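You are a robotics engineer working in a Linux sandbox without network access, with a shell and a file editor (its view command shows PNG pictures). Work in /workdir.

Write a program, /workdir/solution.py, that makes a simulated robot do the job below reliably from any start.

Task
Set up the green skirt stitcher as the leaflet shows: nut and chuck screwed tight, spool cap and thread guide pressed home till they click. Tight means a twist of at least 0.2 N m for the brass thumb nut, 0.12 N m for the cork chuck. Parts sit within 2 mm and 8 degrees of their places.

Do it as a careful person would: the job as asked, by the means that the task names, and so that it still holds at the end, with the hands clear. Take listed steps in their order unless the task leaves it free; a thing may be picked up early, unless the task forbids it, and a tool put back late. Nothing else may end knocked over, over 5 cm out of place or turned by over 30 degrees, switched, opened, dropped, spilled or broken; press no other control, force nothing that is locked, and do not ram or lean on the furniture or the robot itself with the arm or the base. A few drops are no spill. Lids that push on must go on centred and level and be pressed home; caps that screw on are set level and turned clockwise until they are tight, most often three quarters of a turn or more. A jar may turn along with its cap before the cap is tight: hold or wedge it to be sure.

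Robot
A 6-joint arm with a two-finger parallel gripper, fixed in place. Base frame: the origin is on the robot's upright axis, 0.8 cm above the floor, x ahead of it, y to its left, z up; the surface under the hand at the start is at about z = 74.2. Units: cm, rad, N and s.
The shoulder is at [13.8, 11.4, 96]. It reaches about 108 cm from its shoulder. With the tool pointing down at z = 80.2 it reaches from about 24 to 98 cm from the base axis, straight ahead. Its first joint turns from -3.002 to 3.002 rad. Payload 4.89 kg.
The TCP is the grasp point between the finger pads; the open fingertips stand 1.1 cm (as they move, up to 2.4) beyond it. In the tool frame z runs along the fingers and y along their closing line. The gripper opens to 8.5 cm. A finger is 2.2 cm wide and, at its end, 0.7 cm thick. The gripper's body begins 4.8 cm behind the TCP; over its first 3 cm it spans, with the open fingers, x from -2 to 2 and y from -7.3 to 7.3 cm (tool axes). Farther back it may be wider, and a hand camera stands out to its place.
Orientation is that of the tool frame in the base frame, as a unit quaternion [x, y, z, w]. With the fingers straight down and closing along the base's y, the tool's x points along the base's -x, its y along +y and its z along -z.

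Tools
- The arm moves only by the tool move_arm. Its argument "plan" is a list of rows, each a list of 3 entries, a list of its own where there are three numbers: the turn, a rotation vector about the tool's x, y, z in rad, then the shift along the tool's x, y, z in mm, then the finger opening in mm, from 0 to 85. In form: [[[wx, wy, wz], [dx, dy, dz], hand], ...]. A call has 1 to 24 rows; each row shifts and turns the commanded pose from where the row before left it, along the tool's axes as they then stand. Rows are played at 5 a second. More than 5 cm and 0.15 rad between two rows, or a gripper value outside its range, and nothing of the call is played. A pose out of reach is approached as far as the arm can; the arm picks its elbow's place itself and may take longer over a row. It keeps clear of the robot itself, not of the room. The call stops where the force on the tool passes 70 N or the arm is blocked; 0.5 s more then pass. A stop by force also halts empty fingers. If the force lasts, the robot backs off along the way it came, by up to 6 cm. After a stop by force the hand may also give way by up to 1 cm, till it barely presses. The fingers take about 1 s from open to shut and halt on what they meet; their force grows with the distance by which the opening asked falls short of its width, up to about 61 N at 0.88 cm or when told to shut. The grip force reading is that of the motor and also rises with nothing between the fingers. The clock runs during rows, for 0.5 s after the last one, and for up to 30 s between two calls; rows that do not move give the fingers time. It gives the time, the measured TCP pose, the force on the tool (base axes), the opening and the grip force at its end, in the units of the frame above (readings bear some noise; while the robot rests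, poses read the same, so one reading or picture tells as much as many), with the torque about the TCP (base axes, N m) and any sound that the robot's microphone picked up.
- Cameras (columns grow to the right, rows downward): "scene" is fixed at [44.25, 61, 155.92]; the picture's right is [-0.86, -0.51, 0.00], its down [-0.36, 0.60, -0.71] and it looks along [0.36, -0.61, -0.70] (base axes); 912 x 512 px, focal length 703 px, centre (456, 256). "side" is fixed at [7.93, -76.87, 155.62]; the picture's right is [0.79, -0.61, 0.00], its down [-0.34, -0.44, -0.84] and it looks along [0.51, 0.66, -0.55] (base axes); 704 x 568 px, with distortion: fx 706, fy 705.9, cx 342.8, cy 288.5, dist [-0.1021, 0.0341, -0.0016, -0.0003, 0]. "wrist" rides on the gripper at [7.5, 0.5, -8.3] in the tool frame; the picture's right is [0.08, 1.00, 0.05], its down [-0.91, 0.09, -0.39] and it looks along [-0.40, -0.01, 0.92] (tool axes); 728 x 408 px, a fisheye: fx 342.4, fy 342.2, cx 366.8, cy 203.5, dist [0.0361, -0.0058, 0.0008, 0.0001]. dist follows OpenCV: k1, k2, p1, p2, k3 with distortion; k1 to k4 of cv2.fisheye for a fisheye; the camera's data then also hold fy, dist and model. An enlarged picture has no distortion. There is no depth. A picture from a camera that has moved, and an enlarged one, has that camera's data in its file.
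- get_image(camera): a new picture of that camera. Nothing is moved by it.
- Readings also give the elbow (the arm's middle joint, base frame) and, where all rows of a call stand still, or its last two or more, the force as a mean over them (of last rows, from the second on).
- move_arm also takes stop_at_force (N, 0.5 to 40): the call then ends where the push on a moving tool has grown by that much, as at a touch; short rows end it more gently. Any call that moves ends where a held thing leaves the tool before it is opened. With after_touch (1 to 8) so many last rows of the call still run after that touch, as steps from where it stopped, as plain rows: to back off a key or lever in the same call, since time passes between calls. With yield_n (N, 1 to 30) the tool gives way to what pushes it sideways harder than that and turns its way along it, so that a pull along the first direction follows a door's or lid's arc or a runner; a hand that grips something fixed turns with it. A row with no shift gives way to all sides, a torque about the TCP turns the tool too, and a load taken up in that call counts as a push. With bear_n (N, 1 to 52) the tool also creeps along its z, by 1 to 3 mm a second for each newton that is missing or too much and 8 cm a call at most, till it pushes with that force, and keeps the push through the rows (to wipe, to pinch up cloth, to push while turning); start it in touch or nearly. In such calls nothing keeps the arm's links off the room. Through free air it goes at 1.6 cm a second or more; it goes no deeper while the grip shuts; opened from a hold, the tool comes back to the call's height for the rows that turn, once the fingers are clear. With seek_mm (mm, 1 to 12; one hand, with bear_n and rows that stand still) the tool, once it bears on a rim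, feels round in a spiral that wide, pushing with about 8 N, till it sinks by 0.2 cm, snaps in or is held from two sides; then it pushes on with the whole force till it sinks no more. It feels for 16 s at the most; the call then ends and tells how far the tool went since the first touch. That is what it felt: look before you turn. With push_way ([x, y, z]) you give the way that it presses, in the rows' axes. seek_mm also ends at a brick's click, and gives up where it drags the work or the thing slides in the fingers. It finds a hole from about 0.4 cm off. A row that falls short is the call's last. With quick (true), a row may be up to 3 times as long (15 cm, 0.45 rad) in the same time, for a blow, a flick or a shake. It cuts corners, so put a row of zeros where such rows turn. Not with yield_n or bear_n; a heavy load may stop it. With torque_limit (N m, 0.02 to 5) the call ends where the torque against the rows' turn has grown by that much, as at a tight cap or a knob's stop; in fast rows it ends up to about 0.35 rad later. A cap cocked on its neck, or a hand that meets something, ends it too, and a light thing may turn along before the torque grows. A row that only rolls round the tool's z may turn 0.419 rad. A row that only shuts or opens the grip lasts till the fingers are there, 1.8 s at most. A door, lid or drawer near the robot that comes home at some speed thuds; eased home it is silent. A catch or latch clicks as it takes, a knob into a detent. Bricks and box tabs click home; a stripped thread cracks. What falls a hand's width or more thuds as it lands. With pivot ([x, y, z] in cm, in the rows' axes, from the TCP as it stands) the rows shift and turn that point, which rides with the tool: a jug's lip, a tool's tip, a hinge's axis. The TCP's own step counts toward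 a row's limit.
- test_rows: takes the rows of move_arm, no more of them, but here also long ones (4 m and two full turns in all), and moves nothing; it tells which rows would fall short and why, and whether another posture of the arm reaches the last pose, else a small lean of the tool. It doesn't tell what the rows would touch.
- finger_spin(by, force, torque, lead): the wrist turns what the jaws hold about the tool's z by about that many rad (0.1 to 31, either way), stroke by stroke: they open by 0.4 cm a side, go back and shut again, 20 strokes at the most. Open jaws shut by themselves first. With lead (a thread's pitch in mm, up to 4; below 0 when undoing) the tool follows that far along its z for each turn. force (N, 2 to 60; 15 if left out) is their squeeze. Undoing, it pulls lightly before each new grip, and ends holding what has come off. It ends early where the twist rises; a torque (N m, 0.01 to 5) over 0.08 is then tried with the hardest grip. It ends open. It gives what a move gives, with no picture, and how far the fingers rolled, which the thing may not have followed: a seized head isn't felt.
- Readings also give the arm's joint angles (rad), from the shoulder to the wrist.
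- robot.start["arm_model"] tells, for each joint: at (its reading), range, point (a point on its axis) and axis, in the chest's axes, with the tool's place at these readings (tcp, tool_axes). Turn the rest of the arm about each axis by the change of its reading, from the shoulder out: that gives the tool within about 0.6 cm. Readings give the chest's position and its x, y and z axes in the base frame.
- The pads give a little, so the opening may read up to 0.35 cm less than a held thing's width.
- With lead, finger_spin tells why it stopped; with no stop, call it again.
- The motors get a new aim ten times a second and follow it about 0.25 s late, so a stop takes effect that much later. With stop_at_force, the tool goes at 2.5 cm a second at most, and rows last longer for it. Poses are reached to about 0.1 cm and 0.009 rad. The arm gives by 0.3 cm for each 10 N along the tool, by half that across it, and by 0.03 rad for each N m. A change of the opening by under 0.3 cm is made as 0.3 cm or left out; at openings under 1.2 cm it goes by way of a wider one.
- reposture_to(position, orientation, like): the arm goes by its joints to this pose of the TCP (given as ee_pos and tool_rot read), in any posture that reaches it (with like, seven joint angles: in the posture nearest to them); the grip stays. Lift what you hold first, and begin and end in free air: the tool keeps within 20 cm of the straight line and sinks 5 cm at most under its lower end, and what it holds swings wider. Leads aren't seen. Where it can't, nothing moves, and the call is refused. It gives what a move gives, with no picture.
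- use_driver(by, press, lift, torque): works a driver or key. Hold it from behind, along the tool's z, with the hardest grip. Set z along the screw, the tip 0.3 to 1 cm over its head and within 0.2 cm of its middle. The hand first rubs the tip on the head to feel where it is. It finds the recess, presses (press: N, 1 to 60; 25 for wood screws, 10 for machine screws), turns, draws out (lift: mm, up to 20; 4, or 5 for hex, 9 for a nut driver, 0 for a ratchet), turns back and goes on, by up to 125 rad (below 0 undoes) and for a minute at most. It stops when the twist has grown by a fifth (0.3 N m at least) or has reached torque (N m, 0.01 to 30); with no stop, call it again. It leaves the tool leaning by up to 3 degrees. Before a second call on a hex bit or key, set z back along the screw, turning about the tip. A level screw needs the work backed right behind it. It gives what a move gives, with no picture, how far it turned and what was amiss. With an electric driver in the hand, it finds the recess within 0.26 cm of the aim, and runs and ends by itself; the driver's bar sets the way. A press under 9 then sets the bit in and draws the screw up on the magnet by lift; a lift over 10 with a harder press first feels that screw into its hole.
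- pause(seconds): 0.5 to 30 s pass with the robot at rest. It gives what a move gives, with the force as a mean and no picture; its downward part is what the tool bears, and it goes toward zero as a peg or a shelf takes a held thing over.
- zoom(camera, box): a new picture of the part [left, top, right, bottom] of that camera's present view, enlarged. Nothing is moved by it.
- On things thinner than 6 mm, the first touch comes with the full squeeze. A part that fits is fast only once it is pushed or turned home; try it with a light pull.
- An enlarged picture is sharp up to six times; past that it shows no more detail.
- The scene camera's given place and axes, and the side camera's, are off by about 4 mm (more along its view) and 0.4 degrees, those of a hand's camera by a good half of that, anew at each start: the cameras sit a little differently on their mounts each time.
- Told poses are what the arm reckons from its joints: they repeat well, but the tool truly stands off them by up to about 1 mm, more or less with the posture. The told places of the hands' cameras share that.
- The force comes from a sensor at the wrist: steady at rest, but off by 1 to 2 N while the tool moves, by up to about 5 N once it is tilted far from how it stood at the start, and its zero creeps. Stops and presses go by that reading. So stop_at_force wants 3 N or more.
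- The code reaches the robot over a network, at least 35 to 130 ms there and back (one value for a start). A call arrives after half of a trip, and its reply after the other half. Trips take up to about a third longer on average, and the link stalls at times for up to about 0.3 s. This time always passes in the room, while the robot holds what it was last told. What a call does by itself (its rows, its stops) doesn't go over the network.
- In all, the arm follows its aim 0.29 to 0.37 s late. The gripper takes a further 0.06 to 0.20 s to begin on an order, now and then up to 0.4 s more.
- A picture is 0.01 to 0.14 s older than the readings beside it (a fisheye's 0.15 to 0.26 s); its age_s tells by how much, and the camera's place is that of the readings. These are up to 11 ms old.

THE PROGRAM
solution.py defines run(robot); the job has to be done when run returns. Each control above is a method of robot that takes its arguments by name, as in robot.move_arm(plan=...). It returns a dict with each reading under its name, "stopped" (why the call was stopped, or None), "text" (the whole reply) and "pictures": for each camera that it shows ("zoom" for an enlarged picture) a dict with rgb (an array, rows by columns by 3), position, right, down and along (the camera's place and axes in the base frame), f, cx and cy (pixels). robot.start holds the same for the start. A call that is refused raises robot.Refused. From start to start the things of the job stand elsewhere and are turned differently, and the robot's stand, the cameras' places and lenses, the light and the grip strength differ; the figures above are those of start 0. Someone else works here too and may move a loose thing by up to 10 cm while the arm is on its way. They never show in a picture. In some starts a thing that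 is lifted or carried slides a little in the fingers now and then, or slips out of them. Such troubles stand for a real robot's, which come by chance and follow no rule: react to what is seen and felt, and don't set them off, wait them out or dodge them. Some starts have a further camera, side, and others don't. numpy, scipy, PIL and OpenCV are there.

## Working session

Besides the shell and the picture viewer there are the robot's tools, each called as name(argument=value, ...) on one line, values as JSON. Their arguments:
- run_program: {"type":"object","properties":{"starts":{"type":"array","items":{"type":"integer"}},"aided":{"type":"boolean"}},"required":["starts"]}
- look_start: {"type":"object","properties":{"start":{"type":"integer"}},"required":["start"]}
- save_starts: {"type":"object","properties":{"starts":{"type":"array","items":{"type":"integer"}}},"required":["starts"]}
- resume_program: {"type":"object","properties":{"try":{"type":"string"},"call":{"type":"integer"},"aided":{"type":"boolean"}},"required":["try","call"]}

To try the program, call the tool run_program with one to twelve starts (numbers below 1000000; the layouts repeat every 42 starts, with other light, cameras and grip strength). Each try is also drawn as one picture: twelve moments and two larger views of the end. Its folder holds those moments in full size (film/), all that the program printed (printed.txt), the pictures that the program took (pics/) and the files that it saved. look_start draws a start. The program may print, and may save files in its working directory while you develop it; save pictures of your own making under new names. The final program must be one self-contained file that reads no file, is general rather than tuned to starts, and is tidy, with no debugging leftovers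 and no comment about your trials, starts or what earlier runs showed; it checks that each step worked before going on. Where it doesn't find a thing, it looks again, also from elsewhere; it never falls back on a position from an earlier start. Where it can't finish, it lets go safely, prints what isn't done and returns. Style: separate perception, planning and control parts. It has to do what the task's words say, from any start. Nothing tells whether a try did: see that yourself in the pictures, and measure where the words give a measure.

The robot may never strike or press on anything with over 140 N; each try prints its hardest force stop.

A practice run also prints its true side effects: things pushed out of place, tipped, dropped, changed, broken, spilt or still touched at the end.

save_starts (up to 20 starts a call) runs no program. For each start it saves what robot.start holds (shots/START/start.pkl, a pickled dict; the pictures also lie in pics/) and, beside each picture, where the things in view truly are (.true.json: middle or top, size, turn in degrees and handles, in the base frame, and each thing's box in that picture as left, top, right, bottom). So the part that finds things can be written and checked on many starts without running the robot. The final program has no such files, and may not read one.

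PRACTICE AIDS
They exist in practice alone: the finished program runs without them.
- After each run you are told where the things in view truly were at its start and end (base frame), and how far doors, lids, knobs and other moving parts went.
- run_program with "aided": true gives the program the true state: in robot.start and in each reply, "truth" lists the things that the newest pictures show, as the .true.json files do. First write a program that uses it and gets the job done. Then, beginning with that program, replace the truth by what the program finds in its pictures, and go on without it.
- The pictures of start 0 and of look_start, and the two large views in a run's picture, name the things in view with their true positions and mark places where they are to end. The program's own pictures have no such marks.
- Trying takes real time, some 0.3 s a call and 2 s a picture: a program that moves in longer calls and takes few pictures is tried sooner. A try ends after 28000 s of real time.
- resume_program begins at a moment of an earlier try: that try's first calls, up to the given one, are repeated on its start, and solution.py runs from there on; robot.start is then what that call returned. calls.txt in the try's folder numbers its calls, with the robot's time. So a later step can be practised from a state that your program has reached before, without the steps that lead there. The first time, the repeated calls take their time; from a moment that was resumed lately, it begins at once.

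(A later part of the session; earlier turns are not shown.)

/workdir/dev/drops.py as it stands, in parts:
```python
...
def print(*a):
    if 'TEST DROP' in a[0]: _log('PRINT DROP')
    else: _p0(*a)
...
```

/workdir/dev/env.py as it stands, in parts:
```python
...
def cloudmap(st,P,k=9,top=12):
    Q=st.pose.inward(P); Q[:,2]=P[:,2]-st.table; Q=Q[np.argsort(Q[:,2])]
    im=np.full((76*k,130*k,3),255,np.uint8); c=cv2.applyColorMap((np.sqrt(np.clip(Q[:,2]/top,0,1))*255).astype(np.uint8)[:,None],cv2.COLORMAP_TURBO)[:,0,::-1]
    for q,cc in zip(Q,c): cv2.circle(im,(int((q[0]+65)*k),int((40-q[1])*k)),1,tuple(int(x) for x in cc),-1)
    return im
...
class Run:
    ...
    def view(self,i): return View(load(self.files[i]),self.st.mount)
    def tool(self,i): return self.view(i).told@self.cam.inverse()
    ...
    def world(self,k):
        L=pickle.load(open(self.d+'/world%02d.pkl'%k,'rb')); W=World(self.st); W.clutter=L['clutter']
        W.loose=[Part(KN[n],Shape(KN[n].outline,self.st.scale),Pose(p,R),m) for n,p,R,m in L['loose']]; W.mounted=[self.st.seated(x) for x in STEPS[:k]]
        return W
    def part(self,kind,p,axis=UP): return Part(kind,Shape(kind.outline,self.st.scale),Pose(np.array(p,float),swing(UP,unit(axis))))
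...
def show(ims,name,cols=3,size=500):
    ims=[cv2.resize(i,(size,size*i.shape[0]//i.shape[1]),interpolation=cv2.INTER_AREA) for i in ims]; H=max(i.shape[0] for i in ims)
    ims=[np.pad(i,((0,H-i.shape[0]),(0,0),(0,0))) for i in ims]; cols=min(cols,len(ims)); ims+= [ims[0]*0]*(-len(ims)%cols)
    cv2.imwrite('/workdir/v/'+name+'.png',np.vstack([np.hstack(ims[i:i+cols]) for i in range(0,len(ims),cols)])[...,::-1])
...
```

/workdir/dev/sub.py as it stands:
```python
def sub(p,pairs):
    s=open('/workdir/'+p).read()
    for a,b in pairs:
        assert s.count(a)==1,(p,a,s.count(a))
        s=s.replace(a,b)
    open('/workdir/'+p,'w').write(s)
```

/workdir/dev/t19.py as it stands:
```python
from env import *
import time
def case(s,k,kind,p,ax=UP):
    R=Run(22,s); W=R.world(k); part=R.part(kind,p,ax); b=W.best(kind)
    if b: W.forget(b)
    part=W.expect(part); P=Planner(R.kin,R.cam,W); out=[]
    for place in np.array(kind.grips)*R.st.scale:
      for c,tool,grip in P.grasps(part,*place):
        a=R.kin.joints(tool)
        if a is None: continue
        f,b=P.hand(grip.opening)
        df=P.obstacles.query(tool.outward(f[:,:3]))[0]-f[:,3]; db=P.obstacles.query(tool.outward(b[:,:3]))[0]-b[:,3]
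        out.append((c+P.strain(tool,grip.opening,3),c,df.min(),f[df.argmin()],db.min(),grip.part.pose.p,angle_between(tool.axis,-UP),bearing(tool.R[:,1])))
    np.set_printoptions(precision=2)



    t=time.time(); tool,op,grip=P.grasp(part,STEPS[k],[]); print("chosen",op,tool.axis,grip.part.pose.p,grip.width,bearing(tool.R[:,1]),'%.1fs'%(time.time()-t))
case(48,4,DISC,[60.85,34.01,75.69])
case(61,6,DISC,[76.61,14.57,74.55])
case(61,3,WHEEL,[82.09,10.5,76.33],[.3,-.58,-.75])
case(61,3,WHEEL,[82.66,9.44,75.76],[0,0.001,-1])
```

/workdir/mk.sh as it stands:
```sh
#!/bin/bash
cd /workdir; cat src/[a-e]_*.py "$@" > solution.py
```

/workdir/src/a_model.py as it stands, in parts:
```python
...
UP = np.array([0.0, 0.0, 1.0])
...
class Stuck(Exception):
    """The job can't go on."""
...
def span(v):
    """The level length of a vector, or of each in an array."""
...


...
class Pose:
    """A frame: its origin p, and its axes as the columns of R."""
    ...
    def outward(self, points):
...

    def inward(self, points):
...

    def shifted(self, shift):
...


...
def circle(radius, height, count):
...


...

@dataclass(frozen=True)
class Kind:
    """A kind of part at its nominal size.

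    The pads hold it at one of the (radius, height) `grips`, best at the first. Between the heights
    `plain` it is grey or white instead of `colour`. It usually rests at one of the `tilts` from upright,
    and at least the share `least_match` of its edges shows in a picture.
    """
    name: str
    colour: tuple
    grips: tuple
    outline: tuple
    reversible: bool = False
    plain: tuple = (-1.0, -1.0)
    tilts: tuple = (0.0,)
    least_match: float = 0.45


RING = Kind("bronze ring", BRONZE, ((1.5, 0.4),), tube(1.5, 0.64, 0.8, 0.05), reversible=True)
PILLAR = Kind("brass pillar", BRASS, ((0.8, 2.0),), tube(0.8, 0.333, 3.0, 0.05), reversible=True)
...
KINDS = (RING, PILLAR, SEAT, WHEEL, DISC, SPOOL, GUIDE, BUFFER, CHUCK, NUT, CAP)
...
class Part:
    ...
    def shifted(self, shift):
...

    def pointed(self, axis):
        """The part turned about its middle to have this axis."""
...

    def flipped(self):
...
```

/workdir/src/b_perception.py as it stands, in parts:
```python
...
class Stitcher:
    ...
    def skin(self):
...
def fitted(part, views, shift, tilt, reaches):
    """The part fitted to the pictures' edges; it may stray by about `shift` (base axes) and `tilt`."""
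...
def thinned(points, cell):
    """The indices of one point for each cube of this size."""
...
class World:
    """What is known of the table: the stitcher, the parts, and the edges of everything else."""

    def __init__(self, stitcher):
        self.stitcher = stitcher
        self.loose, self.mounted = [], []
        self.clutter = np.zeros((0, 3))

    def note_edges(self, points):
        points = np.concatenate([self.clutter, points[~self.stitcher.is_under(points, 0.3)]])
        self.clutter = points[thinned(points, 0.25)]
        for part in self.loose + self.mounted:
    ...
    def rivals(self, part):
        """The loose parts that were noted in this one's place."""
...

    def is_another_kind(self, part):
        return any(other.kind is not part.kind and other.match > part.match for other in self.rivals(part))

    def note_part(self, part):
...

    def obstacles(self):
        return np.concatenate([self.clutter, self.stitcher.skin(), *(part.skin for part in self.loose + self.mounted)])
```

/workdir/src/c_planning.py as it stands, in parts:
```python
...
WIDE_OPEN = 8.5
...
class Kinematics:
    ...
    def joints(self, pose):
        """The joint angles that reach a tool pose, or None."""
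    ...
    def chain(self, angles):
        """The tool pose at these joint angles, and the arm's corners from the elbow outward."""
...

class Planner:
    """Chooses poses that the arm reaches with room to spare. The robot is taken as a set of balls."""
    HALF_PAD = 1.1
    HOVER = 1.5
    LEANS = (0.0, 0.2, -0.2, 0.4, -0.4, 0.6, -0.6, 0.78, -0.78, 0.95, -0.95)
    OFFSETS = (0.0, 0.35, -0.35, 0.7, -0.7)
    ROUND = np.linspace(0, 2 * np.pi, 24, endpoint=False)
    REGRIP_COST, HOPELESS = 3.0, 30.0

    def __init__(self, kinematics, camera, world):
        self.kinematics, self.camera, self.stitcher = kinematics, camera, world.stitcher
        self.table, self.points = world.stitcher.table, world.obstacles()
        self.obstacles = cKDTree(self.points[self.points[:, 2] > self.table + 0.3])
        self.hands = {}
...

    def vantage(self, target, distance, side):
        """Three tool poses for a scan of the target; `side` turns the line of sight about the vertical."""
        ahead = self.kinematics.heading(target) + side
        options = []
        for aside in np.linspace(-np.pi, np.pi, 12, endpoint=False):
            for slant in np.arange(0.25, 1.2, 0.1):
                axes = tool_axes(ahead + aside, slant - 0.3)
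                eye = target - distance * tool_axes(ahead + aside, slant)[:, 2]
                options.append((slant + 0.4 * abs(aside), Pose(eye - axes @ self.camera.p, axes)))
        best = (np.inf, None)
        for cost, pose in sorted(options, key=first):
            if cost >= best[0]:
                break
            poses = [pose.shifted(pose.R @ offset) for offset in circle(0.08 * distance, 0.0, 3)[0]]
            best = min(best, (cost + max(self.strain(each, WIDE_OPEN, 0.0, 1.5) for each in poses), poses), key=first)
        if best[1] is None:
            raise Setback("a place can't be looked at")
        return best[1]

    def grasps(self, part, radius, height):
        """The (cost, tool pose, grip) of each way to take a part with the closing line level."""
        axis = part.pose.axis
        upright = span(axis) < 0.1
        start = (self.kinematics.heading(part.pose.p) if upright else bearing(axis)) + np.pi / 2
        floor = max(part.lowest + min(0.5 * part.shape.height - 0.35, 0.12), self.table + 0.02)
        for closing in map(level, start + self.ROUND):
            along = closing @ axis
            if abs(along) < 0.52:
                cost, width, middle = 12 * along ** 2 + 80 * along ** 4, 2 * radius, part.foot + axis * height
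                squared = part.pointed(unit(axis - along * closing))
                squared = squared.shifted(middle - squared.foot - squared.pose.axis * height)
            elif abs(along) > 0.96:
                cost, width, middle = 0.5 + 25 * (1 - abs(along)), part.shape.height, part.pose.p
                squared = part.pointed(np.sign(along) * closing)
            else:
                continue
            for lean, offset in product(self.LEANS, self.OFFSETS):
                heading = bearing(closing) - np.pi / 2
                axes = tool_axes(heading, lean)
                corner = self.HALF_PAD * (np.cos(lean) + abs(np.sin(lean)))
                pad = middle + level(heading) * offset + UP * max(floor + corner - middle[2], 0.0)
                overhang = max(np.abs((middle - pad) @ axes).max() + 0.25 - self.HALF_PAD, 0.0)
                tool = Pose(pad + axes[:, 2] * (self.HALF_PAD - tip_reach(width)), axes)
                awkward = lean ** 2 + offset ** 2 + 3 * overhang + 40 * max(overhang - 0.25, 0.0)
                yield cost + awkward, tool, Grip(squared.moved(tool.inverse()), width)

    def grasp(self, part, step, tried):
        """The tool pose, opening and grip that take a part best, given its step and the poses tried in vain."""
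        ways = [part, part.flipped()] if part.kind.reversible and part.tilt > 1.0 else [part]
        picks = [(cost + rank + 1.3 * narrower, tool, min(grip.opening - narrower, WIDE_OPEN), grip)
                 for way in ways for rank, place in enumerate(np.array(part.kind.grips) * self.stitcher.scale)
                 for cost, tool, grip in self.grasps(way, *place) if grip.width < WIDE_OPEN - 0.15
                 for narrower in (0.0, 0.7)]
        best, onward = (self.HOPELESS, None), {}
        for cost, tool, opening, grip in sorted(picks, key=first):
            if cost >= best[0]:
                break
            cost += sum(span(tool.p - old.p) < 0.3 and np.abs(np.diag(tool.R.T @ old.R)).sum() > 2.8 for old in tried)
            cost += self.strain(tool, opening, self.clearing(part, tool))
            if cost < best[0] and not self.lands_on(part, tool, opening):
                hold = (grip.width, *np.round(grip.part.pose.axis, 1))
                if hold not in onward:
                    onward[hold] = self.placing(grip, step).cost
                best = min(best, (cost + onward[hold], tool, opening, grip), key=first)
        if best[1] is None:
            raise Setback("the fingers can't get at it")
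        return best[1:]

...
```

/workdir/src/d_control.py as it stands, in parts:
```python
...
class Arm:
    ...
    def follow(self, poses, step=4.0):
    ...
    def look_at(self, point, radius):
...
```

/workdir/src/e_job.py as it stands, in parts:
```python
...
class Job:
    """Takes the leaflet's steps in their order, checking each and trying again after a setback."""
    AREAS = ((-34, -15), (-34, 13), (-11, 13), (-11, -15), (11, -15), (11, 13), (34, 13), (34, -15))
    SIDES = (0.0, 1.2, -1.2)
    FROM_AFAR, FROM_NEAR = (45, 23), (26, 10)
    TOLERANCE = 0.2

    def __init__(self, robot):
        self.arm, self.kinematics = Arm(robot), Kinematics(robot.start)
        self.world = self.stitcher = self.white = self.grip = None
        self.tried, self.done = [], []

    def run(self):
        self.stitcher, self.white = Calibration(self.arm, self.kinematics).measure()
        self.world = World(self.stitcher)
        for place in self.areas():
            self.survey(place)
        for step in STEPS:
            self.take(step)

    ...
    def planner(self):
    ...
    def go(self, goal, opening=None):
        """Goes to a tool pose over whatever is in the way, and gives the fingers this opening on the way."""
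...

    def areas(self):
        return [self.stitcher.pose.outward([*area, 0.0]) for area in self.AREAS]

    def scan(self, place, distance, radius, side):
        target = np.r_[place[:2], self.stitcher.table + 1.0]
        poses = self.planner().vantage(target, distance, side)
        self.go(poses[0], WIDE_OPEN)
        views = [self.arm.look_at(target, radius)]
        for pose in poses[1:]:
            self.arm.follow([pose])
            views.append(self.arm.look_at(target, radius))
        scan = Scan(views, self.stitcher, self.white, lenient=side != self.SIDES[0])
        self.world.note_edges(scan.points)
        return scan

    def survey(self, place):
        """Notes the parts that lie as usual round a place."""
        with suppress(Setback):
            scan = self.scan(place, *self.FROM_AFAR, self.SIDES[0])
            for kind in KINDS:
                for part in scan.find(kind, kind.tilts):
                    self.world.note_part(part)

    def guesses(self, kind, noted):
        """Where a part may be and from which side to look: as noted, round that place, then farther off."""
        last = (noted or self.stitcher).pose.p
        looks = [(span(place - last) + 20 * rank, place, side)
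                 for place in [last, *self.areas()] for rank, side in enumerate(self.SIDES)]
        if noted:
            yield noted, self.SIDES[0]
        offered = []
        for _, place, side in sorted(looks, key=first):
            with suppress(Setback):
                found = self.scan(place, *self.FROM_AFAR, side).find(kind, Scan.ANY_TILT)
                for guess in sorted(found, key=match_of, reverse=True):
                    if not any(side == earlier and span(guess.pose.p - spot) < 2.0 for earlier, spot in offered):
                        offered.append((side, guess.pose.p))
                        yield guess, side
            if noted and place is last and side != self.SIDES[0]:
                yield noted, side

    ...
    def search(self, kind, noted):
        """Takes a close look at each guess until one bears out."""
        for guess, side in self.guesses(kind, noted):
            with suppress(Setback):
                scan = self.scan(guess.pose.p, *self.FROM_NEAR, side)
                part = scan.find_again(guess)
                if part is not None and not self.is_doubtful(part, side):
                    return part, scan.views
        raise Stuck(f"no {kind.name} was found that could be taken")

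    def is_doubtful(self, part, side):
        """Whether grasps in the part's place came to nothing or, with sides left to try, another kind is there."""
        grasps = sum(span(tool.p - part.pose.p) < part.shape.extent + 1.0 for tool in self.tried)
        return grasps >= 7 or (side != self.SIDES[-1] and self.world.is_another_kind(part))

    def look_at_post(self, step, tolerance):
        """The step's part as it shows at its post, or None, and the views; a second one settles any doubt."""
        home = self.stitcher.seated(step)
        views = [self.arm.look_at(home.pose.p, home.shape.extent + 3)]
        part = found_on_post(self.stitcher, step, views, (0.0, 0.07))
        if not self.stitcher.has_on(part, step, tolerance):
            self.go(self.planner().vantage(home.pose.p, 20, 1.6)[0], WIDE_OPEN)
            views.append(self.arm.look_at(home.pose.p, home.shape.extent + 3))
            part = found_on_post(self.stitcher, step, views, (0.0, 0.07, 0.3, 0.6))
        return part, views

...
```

View /workdir/v/a.png

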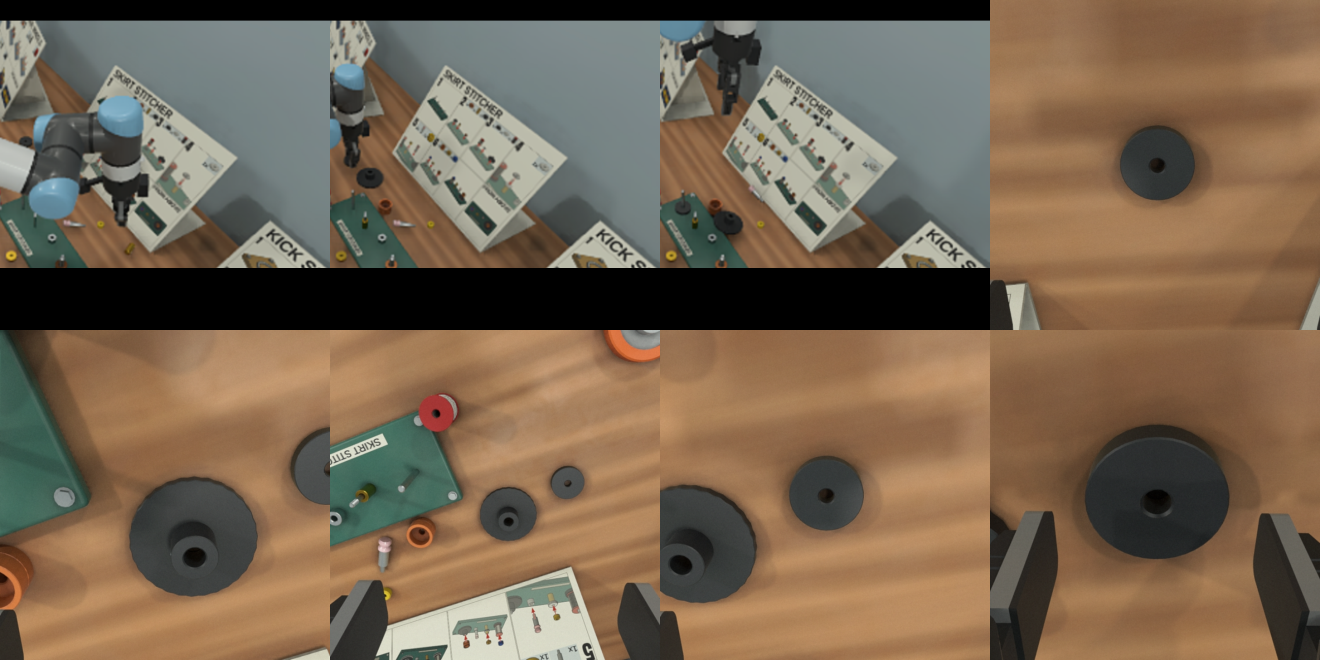

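```bash
cd /workdir/dev && export OMP_NUM_THREADS=1 && cat > p.py <<'E'
from env import *
R=Run(24,45); F=[]
for f in sorted(glob.glob(R.d+'/film/*')):
    im=cv2.imread(f)[...,::-1][20:160,230:400].copy(); cv2.putText(im,f.split('_')[-1][:-4],(3,132),0,.4,(255,255,0)); F.append(im)
show(F,'a',6,220)
E
python p.py
```

```text
(no output)
```

View /workdir/v/a.png

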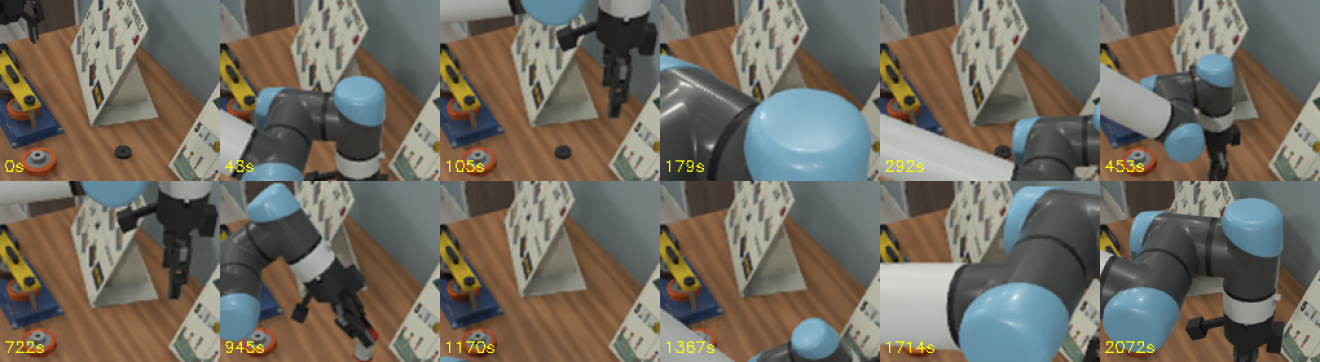

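```bash
cd /workdir/dev && export OMP_NUM_THREADS=1 && awk '/pic 101$/,/pic 124$/' /workdir/runs/024_start45/log.txt | grep -v "move [12]  \|lower\|close_on\|\. pic" | cut -c1-145 | sed 's/Tz.*j6//; s/{.*}//' | head -24; cat > p.py <<'E'
from env import *
R=Run(24,45); W=R.world(5); st=R.st
im=cloudmap(st,W.obstacles(),9,30)
for i in range(102,125):
    t=R.tool(i); a=R.kin.joints(t)
    if a is None: continue
    pose,c=R.kin.chain(a); q=st.pose.inward(np.r_[c[1:],[pose.p]]); px=np.c_[(q[:,0]+65)*9,(40-q[:,1])*9].astype(np.int32)
    cv2.polylines(im,[px],False,(0,0,0),1); 
    if i%3==0: cv2.putText(im,'%d:%.0f'%(i,c[1:,2].min()-st.table),tuple(px[2]),0,.45,(200,0,0))
cv2.imwrite('/workdir/v/a.png',im[...,::-1])
E
python p.py
```

```text
1090   = seen_again  -> <spool [25.47 52.07 78.23] ax[ 0. -0.  1.] m0.60 ERR[0.07 0.07 0.03] tilt 0/0>
1090   . move 3  t 814.8 [25.52, 52.12, 84.0] F [-0.2, 0.4, 0.3]  -0.002   
1092    . move 11  t 817.8 [25.5, 52.11, 81.63] F [-0.1, 0.8, 0.6]  -0.002   
1093   > thread Placing(c0.08 Pose([32.42 57.24 84.44] z[ 0. -0. -1.] x[-0.66 -0.75 -0.  ]) rise7.9 True) thread spool
1095    . move 3  t 821.0 [25.53, 52.11, 93.5] F [-0.3, 0.9, 0.4]  -0.002   
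1097    . move 3  t 823.5 [29.89, 55.4, 93.4] F [-0.4, 1.0, 0.4]  0.042 thud  
1097    . move 3  t 825.3 [29.88, 55.4, 93.4] F [-0.3, 0.9, 0.4]  0.042   
1097   PRINT DROP
1097   > free_hand 
1099   > locate thread spool
1108    . move 7  t 839.4 [24.9, 49.43, 111.8] F [-0.5, 0.8, 0.1]  0.01   
1119    . move 9  t 851.3 [25.05, 36.83, 111.81] F [-1.0, 0.8, 0.8]  0.009   
1129    . move 12  t 862.0 [29.48, 63.44, 111.81] F [0.1, 0.1, 0.9]  0.014   
1148    . move 14  t 879.5 [13.93, 73.42, 93.32] F [-0.1, 0.9, 0.7]  0.007   
1160    . move 14  t 892.5 [33.67, 48.63, 111.59] F [0.1, 0.7, 0.5]  -1.306   
1182    . move 9  t 911.1 [15.54, 73.62, 93.21] F [-0.3, 0.2, 0.4]  -1.196   
1191   < locate (<spool [14.82 74.7  77.28] ax[-0.75  0.66 -0.01] m0.53 ERR[ 0.02  0.   -0.02] tilt 91/90>, (View, View, View))
1194   = grasp  -> (Pose([12.55 76.68 78.06] z[ 0.53 -0.46 -0.71] x[ 0.54 -0.47  0.7 ]), 5.02, Grip(<spool [1.6  0.   2.67] ax[-0.72  0.   -0.69]
1199   . move 11  t 927.1 [12.53, 76.73, 82.94] F [0.9, 0.3, 2.8]  -0.773   
1201   = seen_again  -> <spool [14.81 74.68 77.3 ] ax[-0.75  0.66 -0.01] m0.52 ERR[ 0.01 -0.02 -0.  ] tilt 90/90>
1202   . move 3  t 930.1 [12.45, 76.66, 82.34] F [1.2, 0.2, 2.4]  -0.771   
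1205    . move 20  t 934.8 [12.52, 76.68, 78.08] F [1.5, 0.7, 2.8]  -0.771   
1207   > thread Placing(c1.05 Pose([31.82 56.6  84.16] z[ 0.51  0.51 -0.69] x[-0.49 -0.49 -0.72]) rise7.9 True) thread spool
1209    . move 6  t 939.0 [12.31, 75.29, 100.39] F [1.6, 0.1, 2.6]  -0.771   
```

View /workdir/v/a.png

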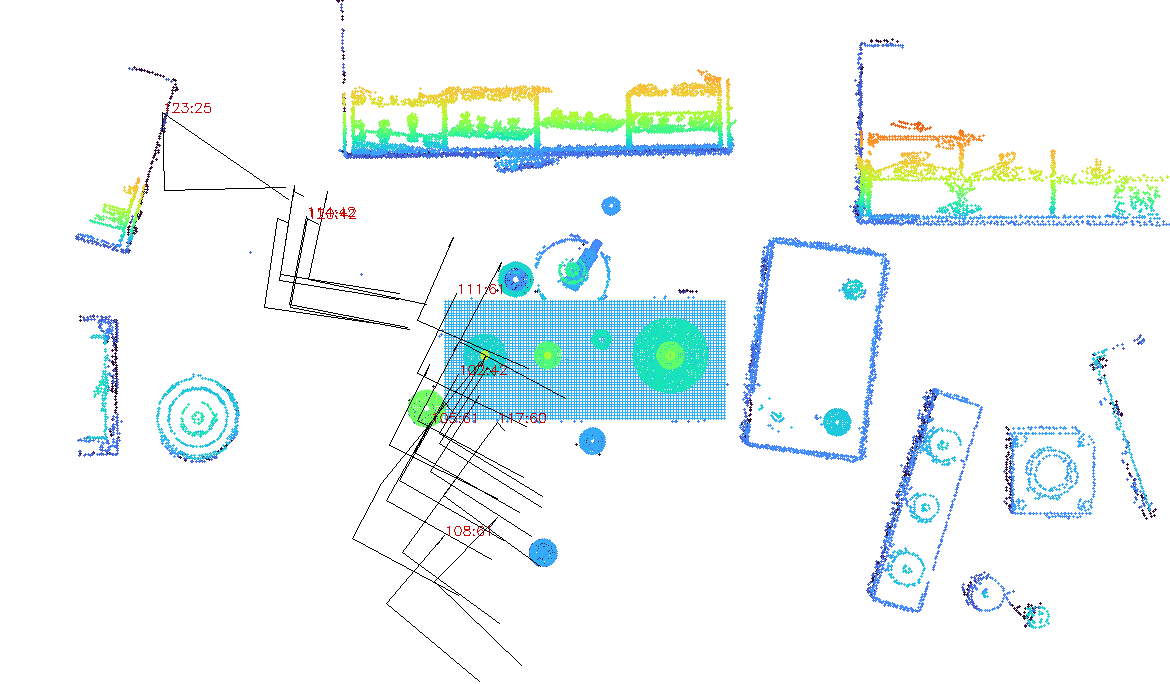

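```bash
cd /workdir/dev && export OMP_NUM_THREADS=1 && cat > p.py <<'E'
from sub import sub
sub('src/b_perception.py',[
('''    def is_another_kind(self, part):
        return any(other.kind is not part.kind and other.match > part.match for other in self.rivals(part))
''','''    def is_another_kind(self, part, views):
        """Whether a part of another kind was noted in this one's place and fits the views better."""
        return any(fitted(other, views, 0.3, 0.05, (12, 7, 4, 2, 2)).match > part.match
                   for other in self.rivals(part) if other.kind is not part.kind)
'''),
('''    def obstacles(self):
        return np.concatenate([self.clutter, self.stitcher.skin(), *(part.skin for part in self.loose + self.mounted)])
''','''    def obstacles(self):
        """Points on everything; the room under what stands tall counts as filled."""
        tall = self.clutter[self.clutter[:, 2] > self.stitcher.table + self.TALL]
        under = [tall[thinned(tall, 2.0)] - UP * depth for depth in (5, 10, 15, 20)]
        parts = [part.skin for part in self.loose + self.mounted]
        return np.concatenate([self.clutter, self.stitcher.skin(), *under, *parts])
'''),
('''the parts, and the edges of everything else."""
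''','''the parts, and the edges of everything else."""
    TALL = 12.0
''')])
sub('src/c_planning.py',[
('''                options.append((slant + 0.4 * abs(aside), Pose(eye - axes @ self.camera.p, axes)))
''','''                if eye[2] < self.table + self.HIGHEST_EYE:
                    options.append((slant + 0.4 * abs(aside), Pose(eye - axes @ self.camera.p, axes)))
'''),
('''    HOVER = 1.5
''','''    HOVER = 1.5
    HIGHEST_EYE = 54.0
'''),
('''        floor = max(part.lowest + min(0.5 * part.shape.height - 0.35, 0.12), self.table + 0.02)
''','''        floor = max(part.lowest, self.table) + min(0.65 * part.shape.height - 0.46, 0.12)
'''),
('''                squared = squared.shifted(middle - squared.foot - squared.pose.axis * height)
''','''                squared = squared.shifted(middle - squared.foot - squared.pose.axis * height)
                contacts, border = middle, 0.25
'''),
('''                squared = part.pointed(np.sign(along) * closing)
''','''                squared = part.pointed(np.sign(along) * closing)
                contacts, border = np.array([part.foot, part.flipped().foot]), 0.6
'''),
('''                overhang = max(np.abs((middle - pad) @ axes).max() + 0.25 - self.HALF_PAD, 0.0)
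''','''                overhang = max(np.abs((contacts - pad) @ axes[:, ::2]).max() + border - self.HALF_PAD, 0.0)
'''),
('''            cost += sum(span(tool.p - old.p) < 0.3 and np.abs(np.diag(tool.R.T @ old.R)).sum() > 2.8 for old in tried)
''','''            cost += sum(np.diag(tool.R.T @ old.R).prod() ** 4 for old in tried if span(tool.p - old.p) < 1.0)
''')])
sub('src/e_job.py',[
('''    FROM_AFAR, FROM_NEAR = (45, 23), (26, 10)
''','''    FROM_ACROSS, FROM_ABOVE, FROM_NEAR = (72, 42), (45, 23), (26, 10)
'''),
('''    SIDES = (''','''    OUTSKIRTS = ((-60, 32), (-20, 42), (20, 42), (60, 32))
    SIDES = ('''),
('''        for place in self.areas():
            self.survey(place)
''','''        for place in self.places(self.OUTSKIRTS):
            self.note_tall_things(place)
        for place in self.places(self.AREAS):
            self.survey(place)
'''),
('''    def areas(self):
        return [self.stitcher.pose.outward([*area, 0.0]) for area in self.AREAS]

    def scan(self, place, distance, radius, side):
''','''    def places(self, offsets):
        return [self.stitcher.pose.outward([*offset, 0.0]) for offset in offsets]

    def scan(self, place, distance, radius, side, least_height=-np.inf):
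        """Takes three pictures of a place and notes the edges there that lie over this height."""
'''),
('''        self.world.note_edges(scan.points)
        return scan
''','''        self.world.note_edges(scan.points[scan.points[:, 2] > least_height])
        return scan

    def note_tall_things(self, place):
        with suppress(Setback):
            self.scan(place, *self.FROM_ACROSS, self.SIDES[0], self.stitcher.table + World.TALL)
'''),
('self.scan(place, *self.FROM_AFAR, self.SIDES[0])','self.scan(place, *self.FROM_ABOVE, self.SIDES[0])'),
('self.scan(place, *self.FROM_AFAR, side)','self.scan(place, *self.FROM_ABOVE, side)'),
('[last, *self.areas()]','[last, *self.places(self.AREAS)]'),
('''not self.is_doubtful(part, side):''','''not self.is_doubtful(part, scan.views, side):'''),
('''def is_doubtful(self, part, side):''','''def is_doubtful(self, part, views, side):'''),
('''self.world.is_another_kind(part))''','''self.world.is_another_kind(part, views))'''),
])
E
python p.py; cat > stop.py <<'E'

_tk6=Job.take
def _tk7(self,step):
    Job.insist=lambda *a: (_ for _ in ()).throw(Stuck('probe'))
    _tk6(self,step)
Job.take=_tk7
Job.survey=lambda self,place: self.scan(place,*self.FROM_ABOVE,0.0)
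E
cd /workdir; ./mk.sh dev/trace.py dev/stop.py; cd dev; python t19.py
```

```text
chosen 3.706889849188457 [-0.4   0.58 -0.71] [-0.81  0.    2.08] 2.606889849188457 0.6076443426534375 3.4s
chosen 3.8386279436173196 [ 0.33  0.2  -0.92] [-1.05  0.    1.93] 2.7386279436173195 -1.0307947010454919 2.6s
chosen 8.5 [-0.26  0.5  -0.83] [-1.04  0.    0.56] 7.68771987029719 0.47734538237367186 5.1s
chosen 8.5 [-0.25 -0.77 -0.58] [-0.88 -0.    0.92] 7.68771987029719 2.827827087288645 4.9s
```

run_program(starts=[45,50,55,60], aided=true)

```text
start 45: the program ran to its end; ended at 206 s after 144 calls; force stops 0; side effects: none; picture: runs/025_start45/film.png
truly, at the start (base frame, cm): spool seat middle [8.4, 74.1, 75.9], turned -4.0 degrees; thread spool middle [25.4, 52.0, 78.2], turned 88.0 degrees; brass pillar middle [64.3, 73.4, 76.9], turned 136.0 degrees; tension disc middle [64.1, 47.2, 77.4], turned -173.0 degrees; tension disc middle [70.6, 45.7, 77.4], turned -31.0 degrees; tension buffer middle [48.1, 72.2, 76.0], turned -89.0 degrees; bronze ring middle [34.9, 71.9, 75.8], turned 117.0 degrees; hand wheel middle [24.3, 68.7, 76.9], turned -117.0 degrees; spool cap middle [36.6, 34.7, 76.1], turned 121.0 degrees; brass thumb nut middle [43.3, 46.4, 76.1], turned 40.0 degrees; thread guide middle [44.3, 66.1, 76.2], turned 51.0 degrees; cork chuck middle [36.6, 65.2, 76.8], turned -145.0 degrees; guard thumb nut middle [-11.1, 58.3, 86.8], turned -6.0 degrees; orange wheel middle [-0.1, 53.7, 77.2], turned 2.0 degrees; wheel guard middle [-24.6, 59.7, 86.7], turned -6.0 degrees; orange wheel middle [-18.9, 59.1, 80.4], turned -6.0 degrees
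truly, at the end (base frame, cm): spool seat middle [8.4, 74.1, 75.9], turned -4.0 degrees; thread spool middle [25.4, 52.0, 78.2], turned 88.0 degrees; brass pillar middle [64.3, 73.4, 76.9], turned 136.0 degrees; tension disc middle [64.1, 47.2, 77.4], turned -173.0 degrees; tension disc middle [70.6, 45.7, 77.4], turned -31.0 degrees; tension buffer middle [48.1, 72.2, 76.0], turned -89.0 degrees; bronze ring middle [34.9, 71.9, 75.8], turned 117.0 degrees; hand wheel middle [24.3, 68.7, 76.9], turned -117.0 degrees; spool cap middle [36.6, 34.7, 76.1], turned 121.0 degrees; brass thumb nut middle [43.3, 46.4, 76.1], turned 40.0 degrees; thread guide middle [44.3, 66.1, 76.2], turned 51.0 degrees; cork chuck middle [36.6, 65.2, 76.8], turned -145.0 degrees; parts board middle [69.1, 54.0, 76.7], turned -13.0 degrees; leaflet middle [41.4, 88.7, 88.8], turned -5.0 degrees
Stopped: probe.
Not done: bronze ring, brass pillar, spool seat, hand wheel, tension disc, thread spool, tension disc, thread

start 50: the program ran to its end; ended at 209 s after 145 calls; force stops 0; side effects: none; picture: runs/025_start50/film.png
truly, at the start (base frame, cm): spool seat middle [65.6, 58.6, 76.0], turned 79.0 degrees; thread spool middle [56.2, 47.5, 78.3], turned -93.0 degrees; brass pillar middle [79.3, 43.0, 77.0], turned -11.0 degrees; tension disc middle [65.3, 15.5, 77.5], turned -108.0 degrees; tension disc middle [64.8, 8.9, 77.5], turned -79.0 degrees; tension buffer middle [59.8, 33.1, 76.1], turned 179.0 degrees; bronze ring middle [85.7, 45.3, 75.9], turned -89.0 degrees; hand wheel middle [53.5, 57.4, 77.0], turned 115.0 degrees; spool cap middle [73.3, 61.2, 76.2], turned 147.0 degrees; brass thumb nut middle [74.9, 14.9, 77.1], turned 76.0 degrees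; thread guide middle [65.4, 3.2, 76.6], turned -139.0 degrees; cork chuck middle [91.9, 59.1, 76.9], turned -50.0 degrees; yellow disc middle [52.1, -0.9, 77.3], turned 71.0 degrees; steel washer middle [58.7, -3.2, 77.3], turned 71.0 degrees; peg board middle [59.3, -3.4, 76.6], turned -109.0 degrees
truly, at the end (base frame, cm): spool seat middle [65.6, 58.6, 76.0], turned 79.0 degrees; thread spool middle [56.2, 47.5, 78.3], turned -93.0 degrees; brass pillar middle [79.3, 43.0, 77.0], turned -11.0 degrees; tension disc middle [65.3, 15.5, 77.5], turned -108.0 degrees; tension disc middle [64.8, 8.9, 77.5], turned -79.0 degrees; tension buffer middle [59.8, 33.1, 76.1], turned 179.0 degrees; bronze ring middle [85.7, 45.3, 75.9], turned -89.0 degrees; hand wheel middle [53.5, 57.4, 77.0], turned 115.0 degrees; spool cap middle [73.3, 61.2, 76.2], turned 147.0 degrees; brass thumb nut middle [74.9, 14.9, 77.1], turned 76.0 degrees; thread guide middle [65.4, 3.2, 76.6], turned -139.0 degrees; cork chuck middle [91.9, 59.1, 76.9], turned -50.0 degrees; leaflet middle [100.9, 34.6, 87.8], turned -84.0 degrees; parts board middle [72.9, 11.6, 76.8], turned -94.0 degrees
Stopped: probe.
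Not done: bronze ring, brass pillar, spool seat, hand wheel, tension disc, thread spool, tension disc, thread

start 55: the program ran to its end; ended at 209 s after 145 calls; force stops 0; side effects: none; picture: runs/025_start55/film.png
truly, at the start (base frame, cm): spool seat middle [35.2, 48.0, 75.2], turned 94.0 degrees; thread spool middle [47.5, 79.7, 77.4], turned 30.0 degrees; brass pillar middle [63.3, 47.7, 76.2], turned 140.0 degrees; tension disc middle [76.5, 49.8, 76.7], turned 5.0 degrees; tension disc middle [82.8, 50.3, 76.7], turned -9.0 degrees; tension buffer middle [52.3, 76.4, 75.3], turned 47.0 degrees; bronze ring middle [22.1, 84.4, 75.1], turned -79.0 degrees; hand wheel middle [35.5, 83.7, 76.2], turned -63.0 degrees; spool cap middle [24.2, 55.3, 75.4], turned 30.0 degrees; brass thumb nut middle [44.0, 52.4, 75.4], turned 62.0 degrees; thread guide middle [81.3, 73.0, 75.5], turned 109.0 degrees; cork chuck middle [40.1, 68.7, 76.0], turned -99.0 degrees
truly, at the end (base frame, cm): spool seat middle [35.2, 48.0, 75.2], turned 94.0 degrees; thread spool middle [47.5, 79.7, 77.4], turned 30.0 degrees; brass pillar middle [63.3, 47.7, 76.2], turned 140.0 degrees; tension disc middle [76.5, 49.8, 76.7], turned 5.0 degrees; tension disc middle [82.8, 50.3, 76.7], turned -9.0 degrees; tension buffer middle [52.3, 76.4, 75.3], turned 47.0 degrees; bronze ring middle [22.1, 84.4, 75.1], turned -79.0 degrees; hand wheel middle [35.5, 83.7, 76.2], turned -63.0 degrees; spool cap middle [24.2, 55.3, 75.4], turned 30.0 degrees; brass thumb nut middle [44.0, 52.4, 75.4], turned 62.0 degrees; thread guide middle [81.3, 73.0, 75.5], turned 109.0 degrees; cork chuck middle [40.1, 68.7, 76.0], turned -99.0 degrees; parts board middle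 [79.0, 57.5, 75.9], turned 5.0 degrees; leaflet middle [62.3, 95.2, 88.9], turned -13.0 degrees; orange wheel middle [18.5, 65.8, 76.5], turned -32.0 degrees
Stopped: probe.
Not done: bronze ring, brass pillar, spool seat, hand wheel, tension disc, thread spool, tension disc, thread

start 60: the program ran to its end; ended at 210 s after 145 calls; force stops 0; side effects: none; picture: runs/025_start60/film.png
truly, at the start (base frame, cm): spool seat middle [72.3, 20.8, 74.7], turned -49.0 degrees; thread spool middle [104.0, 32.4, 76.8], turned -157.0 degrees; brass pillar middle [90.4, 2.1, 75.6], turned 103.0 degrees; tension disc middle [71.7, -5.6, 76.1], turned 75.0 degrees; tension disc middle [68.5, -10.8, 76.1], turned 50.0 degrees; tension buffer middle [96.1, 4.7, 74.8], turned 140.0 degrees; bronze ring middle [102.8, 15.6, 74.6], turned 142.0 degrees; hand wheel middle [89.6, 35.6, 75.6], turned -53.0 degrees; spool cap middle [84.6, 42.7, 74.9], turned -47.0 degrees; brass thumb nut middle [74.5, 8.4, 74.9], turned 109.0 degrees; thread guide middle [69.2, 1.8, 74.9], turned 102.0 degrees; cork chuck middle [74.4, 26.4, 75.5], turned -150.0 degrees
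truly, at the end (base frame, cm): spool seat middle [72.3, 20.8, 74.7], turned -49.0 degrees; thread spool middle [104.0, 32.4, 76.8], turned -157.0 degrees; brass pillar middle [90.4, 2.1, 75.6], turned 103.0 degrees; tension disc middle [71.7, -5.6, 76.1], turned 75.0 degrees; tension disc middle [68.5, -10.8, 76.1], turned 50.0 degrees; tension buffer middle [96.1, 4.7, 74.8], turned 140.0 degrees; bronze ring middle [102.8, 15.6, 74.6], turned 142.0 degrees; hand wheel middle [89.6, 35.6, 75.6], turned -53.0 degrees; spool cap middle [84.6, 42.7, 74.9], turned -47.0 degrees; brass thumb nut middle [74.5, 8.4, 74.9], turned 109.0 degrees; thread guide middle [69.2, 1.8, 74.9], turned 102.0 degrees; cork chuck middle [74.4, 26.4, 75.5], turned -150.0 degrees; parts board middle [76.2, -12.0, 75.4], turned -122.0 degrees; leaflet middle [116.2, 2.6, 88.1], turned -102.0 degrees
Stopped: probe.
Not done: bronze ring, brass pillar, spool seat, hand wheel, tension disc, thread spool, tension disc, thread
```

```bash
cd /workdir/dev && export OMP_NUM_THREADS=1 && cat >> env.py <<'E'
def widemap(st,P,k=3.6,top=36):
    Q=st.pose.inward(P); Q[:,2]=P[:,2]-st.table; Q=Q[np.argsort(Q[:,2])]
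    im=np.full((int(100*k),int(180*k),3),255,np.uint8); c=cv2.applyColorMap((np.clip(Q[:,2]/top,0,1)*255).astype(np.uint8)[:,None],cv2.COLORMAP_TURBO)[:,0,::-1]
    for q,cc in zip(Q,c): cv2.circle(im,(int((q[0]+90)*k),int((65-q[1])*k)),int(q[2]>12),tuple(int(x) for x in cc),-1)
    im[-1]=0; im[:,-1]=0
    return im
E
cat > p.py <<'E'
from env import *
ims=[]
for s in (45,50,55,60):
    R=Run(25,s); W=R.world(0); ims.append(widemap(R.st,W.obstacles())); print(len(W.obstacles()),W.clutter[:,2].max()-R.st.table)
show(ims,'a',2,648)
R=Run(25,45); show([R.view(i).rgb for i in (9,12,15,18)],'b',4,300)
E
python p.py
```

```text
25793 27.04509151763611
23719 24.949237007445006
25664 28.65511411256483
24992 28.02698613808164
```

View /workdir/v/a.png

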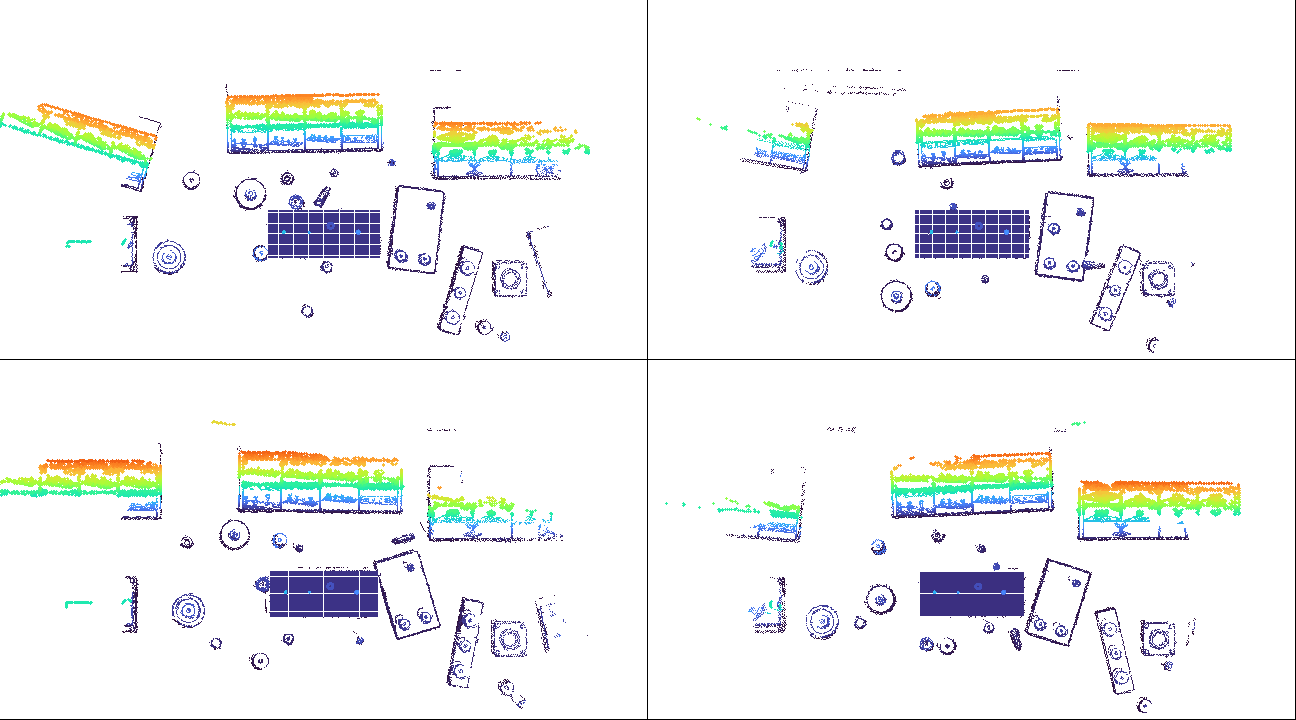

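View /workdir/v/b.png

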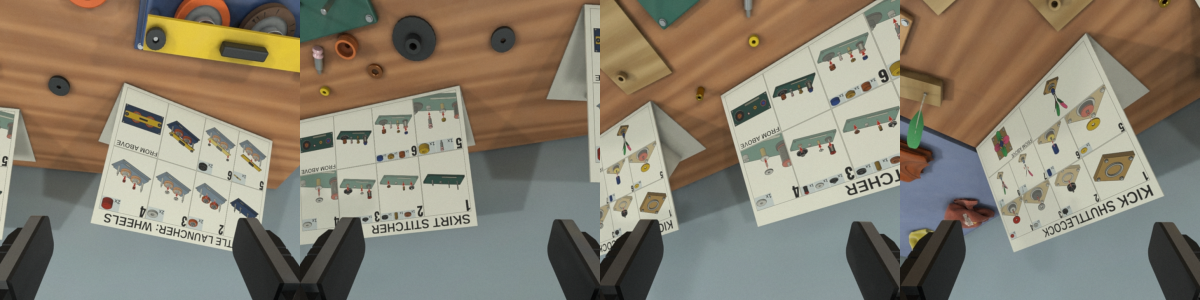

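```bash
cd /workdir/dev && export OMP_NUM_THREADS=1 && cat > p.py <<'E'
from sub import sub
sub('src/c_planning.py',[
('''class Planner:
''','''@dataclass(frozen=True)
class Outlook:
    """A way to scan a place, from three viewpoints that lie `spread` round the line of sight.

    The pictures cover `radius` round the place; edges under `least_height` are too rough to be noted.
    """
    distance: float
    radius: float
    spread: float
    least_height: float = -np.inf


FROM_ACROSS = Outlook(72, 42, 1.8, World.TALL)
FROM_ABOVE = Outlook(45, 23, 3.6)
FROM_NEAR = Outlook(26, 10, 2.1)


class Planner:
'''),
('def vantage(self, target, distance, side):','def vantage(self, target, outlook, side):'),
('eye = target - distance * tool_axes','eye = target - outlook.distance * tool_axes'),
('circle(0.08 * distance, 0.0, 3)','circle(outlook.spread, 0.0, 3)')])
sub('src/e_job.py',[
('''    FROM_ACROSS, FROM_ABOVE, FROM_NEAR = (72, 42), (45, 23), (26, 10)
''',''),
('''            self.note_tall_things(place)
''','''            self.survey(place, FROM_ACROSS, ())
'''),
('''            self.survey(place)
''','''            self.survey(place, FROM_ABOVE, KINDS)
'''),
('''    def scan(self, place, distance, radius, side, least_height=-np.inf):
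        """Takes three pictures of a place and notes the edges there that lie over this height."""
        target = np.r_[place[:2], self.stitcher.table + 1.0]
        poses = self.planner().vantage(target, distance, side)
        self.go(poses[0], WIDE_OPEN)
        views = [self.arm.look_at(target, radius)]
        for pose in poses[1:]:
            self.arm.follow([pose])
            views.append(self.arm.look_at(target, radius))
''','''    def scan(self, place, outlook, side):
        """Takes three pictures of a place and notes the edges there."""
        target = np.r_[place[:2], self.stitcher.table + 1.0]
        poses = self.planner().vantage(target, outlook, side)
        self.go(poses[0], WIDE_OPEN)
        views = [self.arm.look_at(target, outlook.radius)]
        for pose in poses[1:]:
            self.arm.follow([pose])
            views.append(self.arm.look_at(target, outlook.radius))
'''),
('scan.points[:, 2] > least_height]','scan.points[:, 2] > self.stitcher.table + outlook.least_height]'),
('''    def note_tall_things(self, place):
        with suppress(Setback):
            self.scan(place, *self.FROM_ACROSS, self.SIDES[0], self.stitcher.table + World.TALL)

    def survey(self, place):
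        """Notes the parts that lie as usual round a place."""
        with suppress(Setback):
            scan = self.scan(place, *self.FROM_ABOVE, self.SIDES[0])
            for kind in KINDS:
''','''    def survey(self, place, outlook, kinds):
        """Notes what stands round a place, and the parts of these kinds that lie there as usual."""
        with suppress(Setback):
            scan = self.scan(place, outlook, self.SIDES[0])
            for kind in kinds:
'''),
('*self.FROM_ABOVE, side','FROM_ABOVE, side'),('*self.FROM_NEAR, side','FROM_NEAR, side'),
('vantage(home.pose.p, 20, 1.6)','vantage(home.pose.p, replace(FROM_NEAR, distance=20), 1.6)'),
])
sub('dev/stop.py',[('lambda self,place: self.scan(place,*self.FROM_ABOVE,0.0)','lambda self,place,o,k: k or self.scan(place,o,0.0)')])
E
python p.py; cd /workdir; ./mk.sh dev/trace.py dev/stop.py
```

```text
(no output)
```

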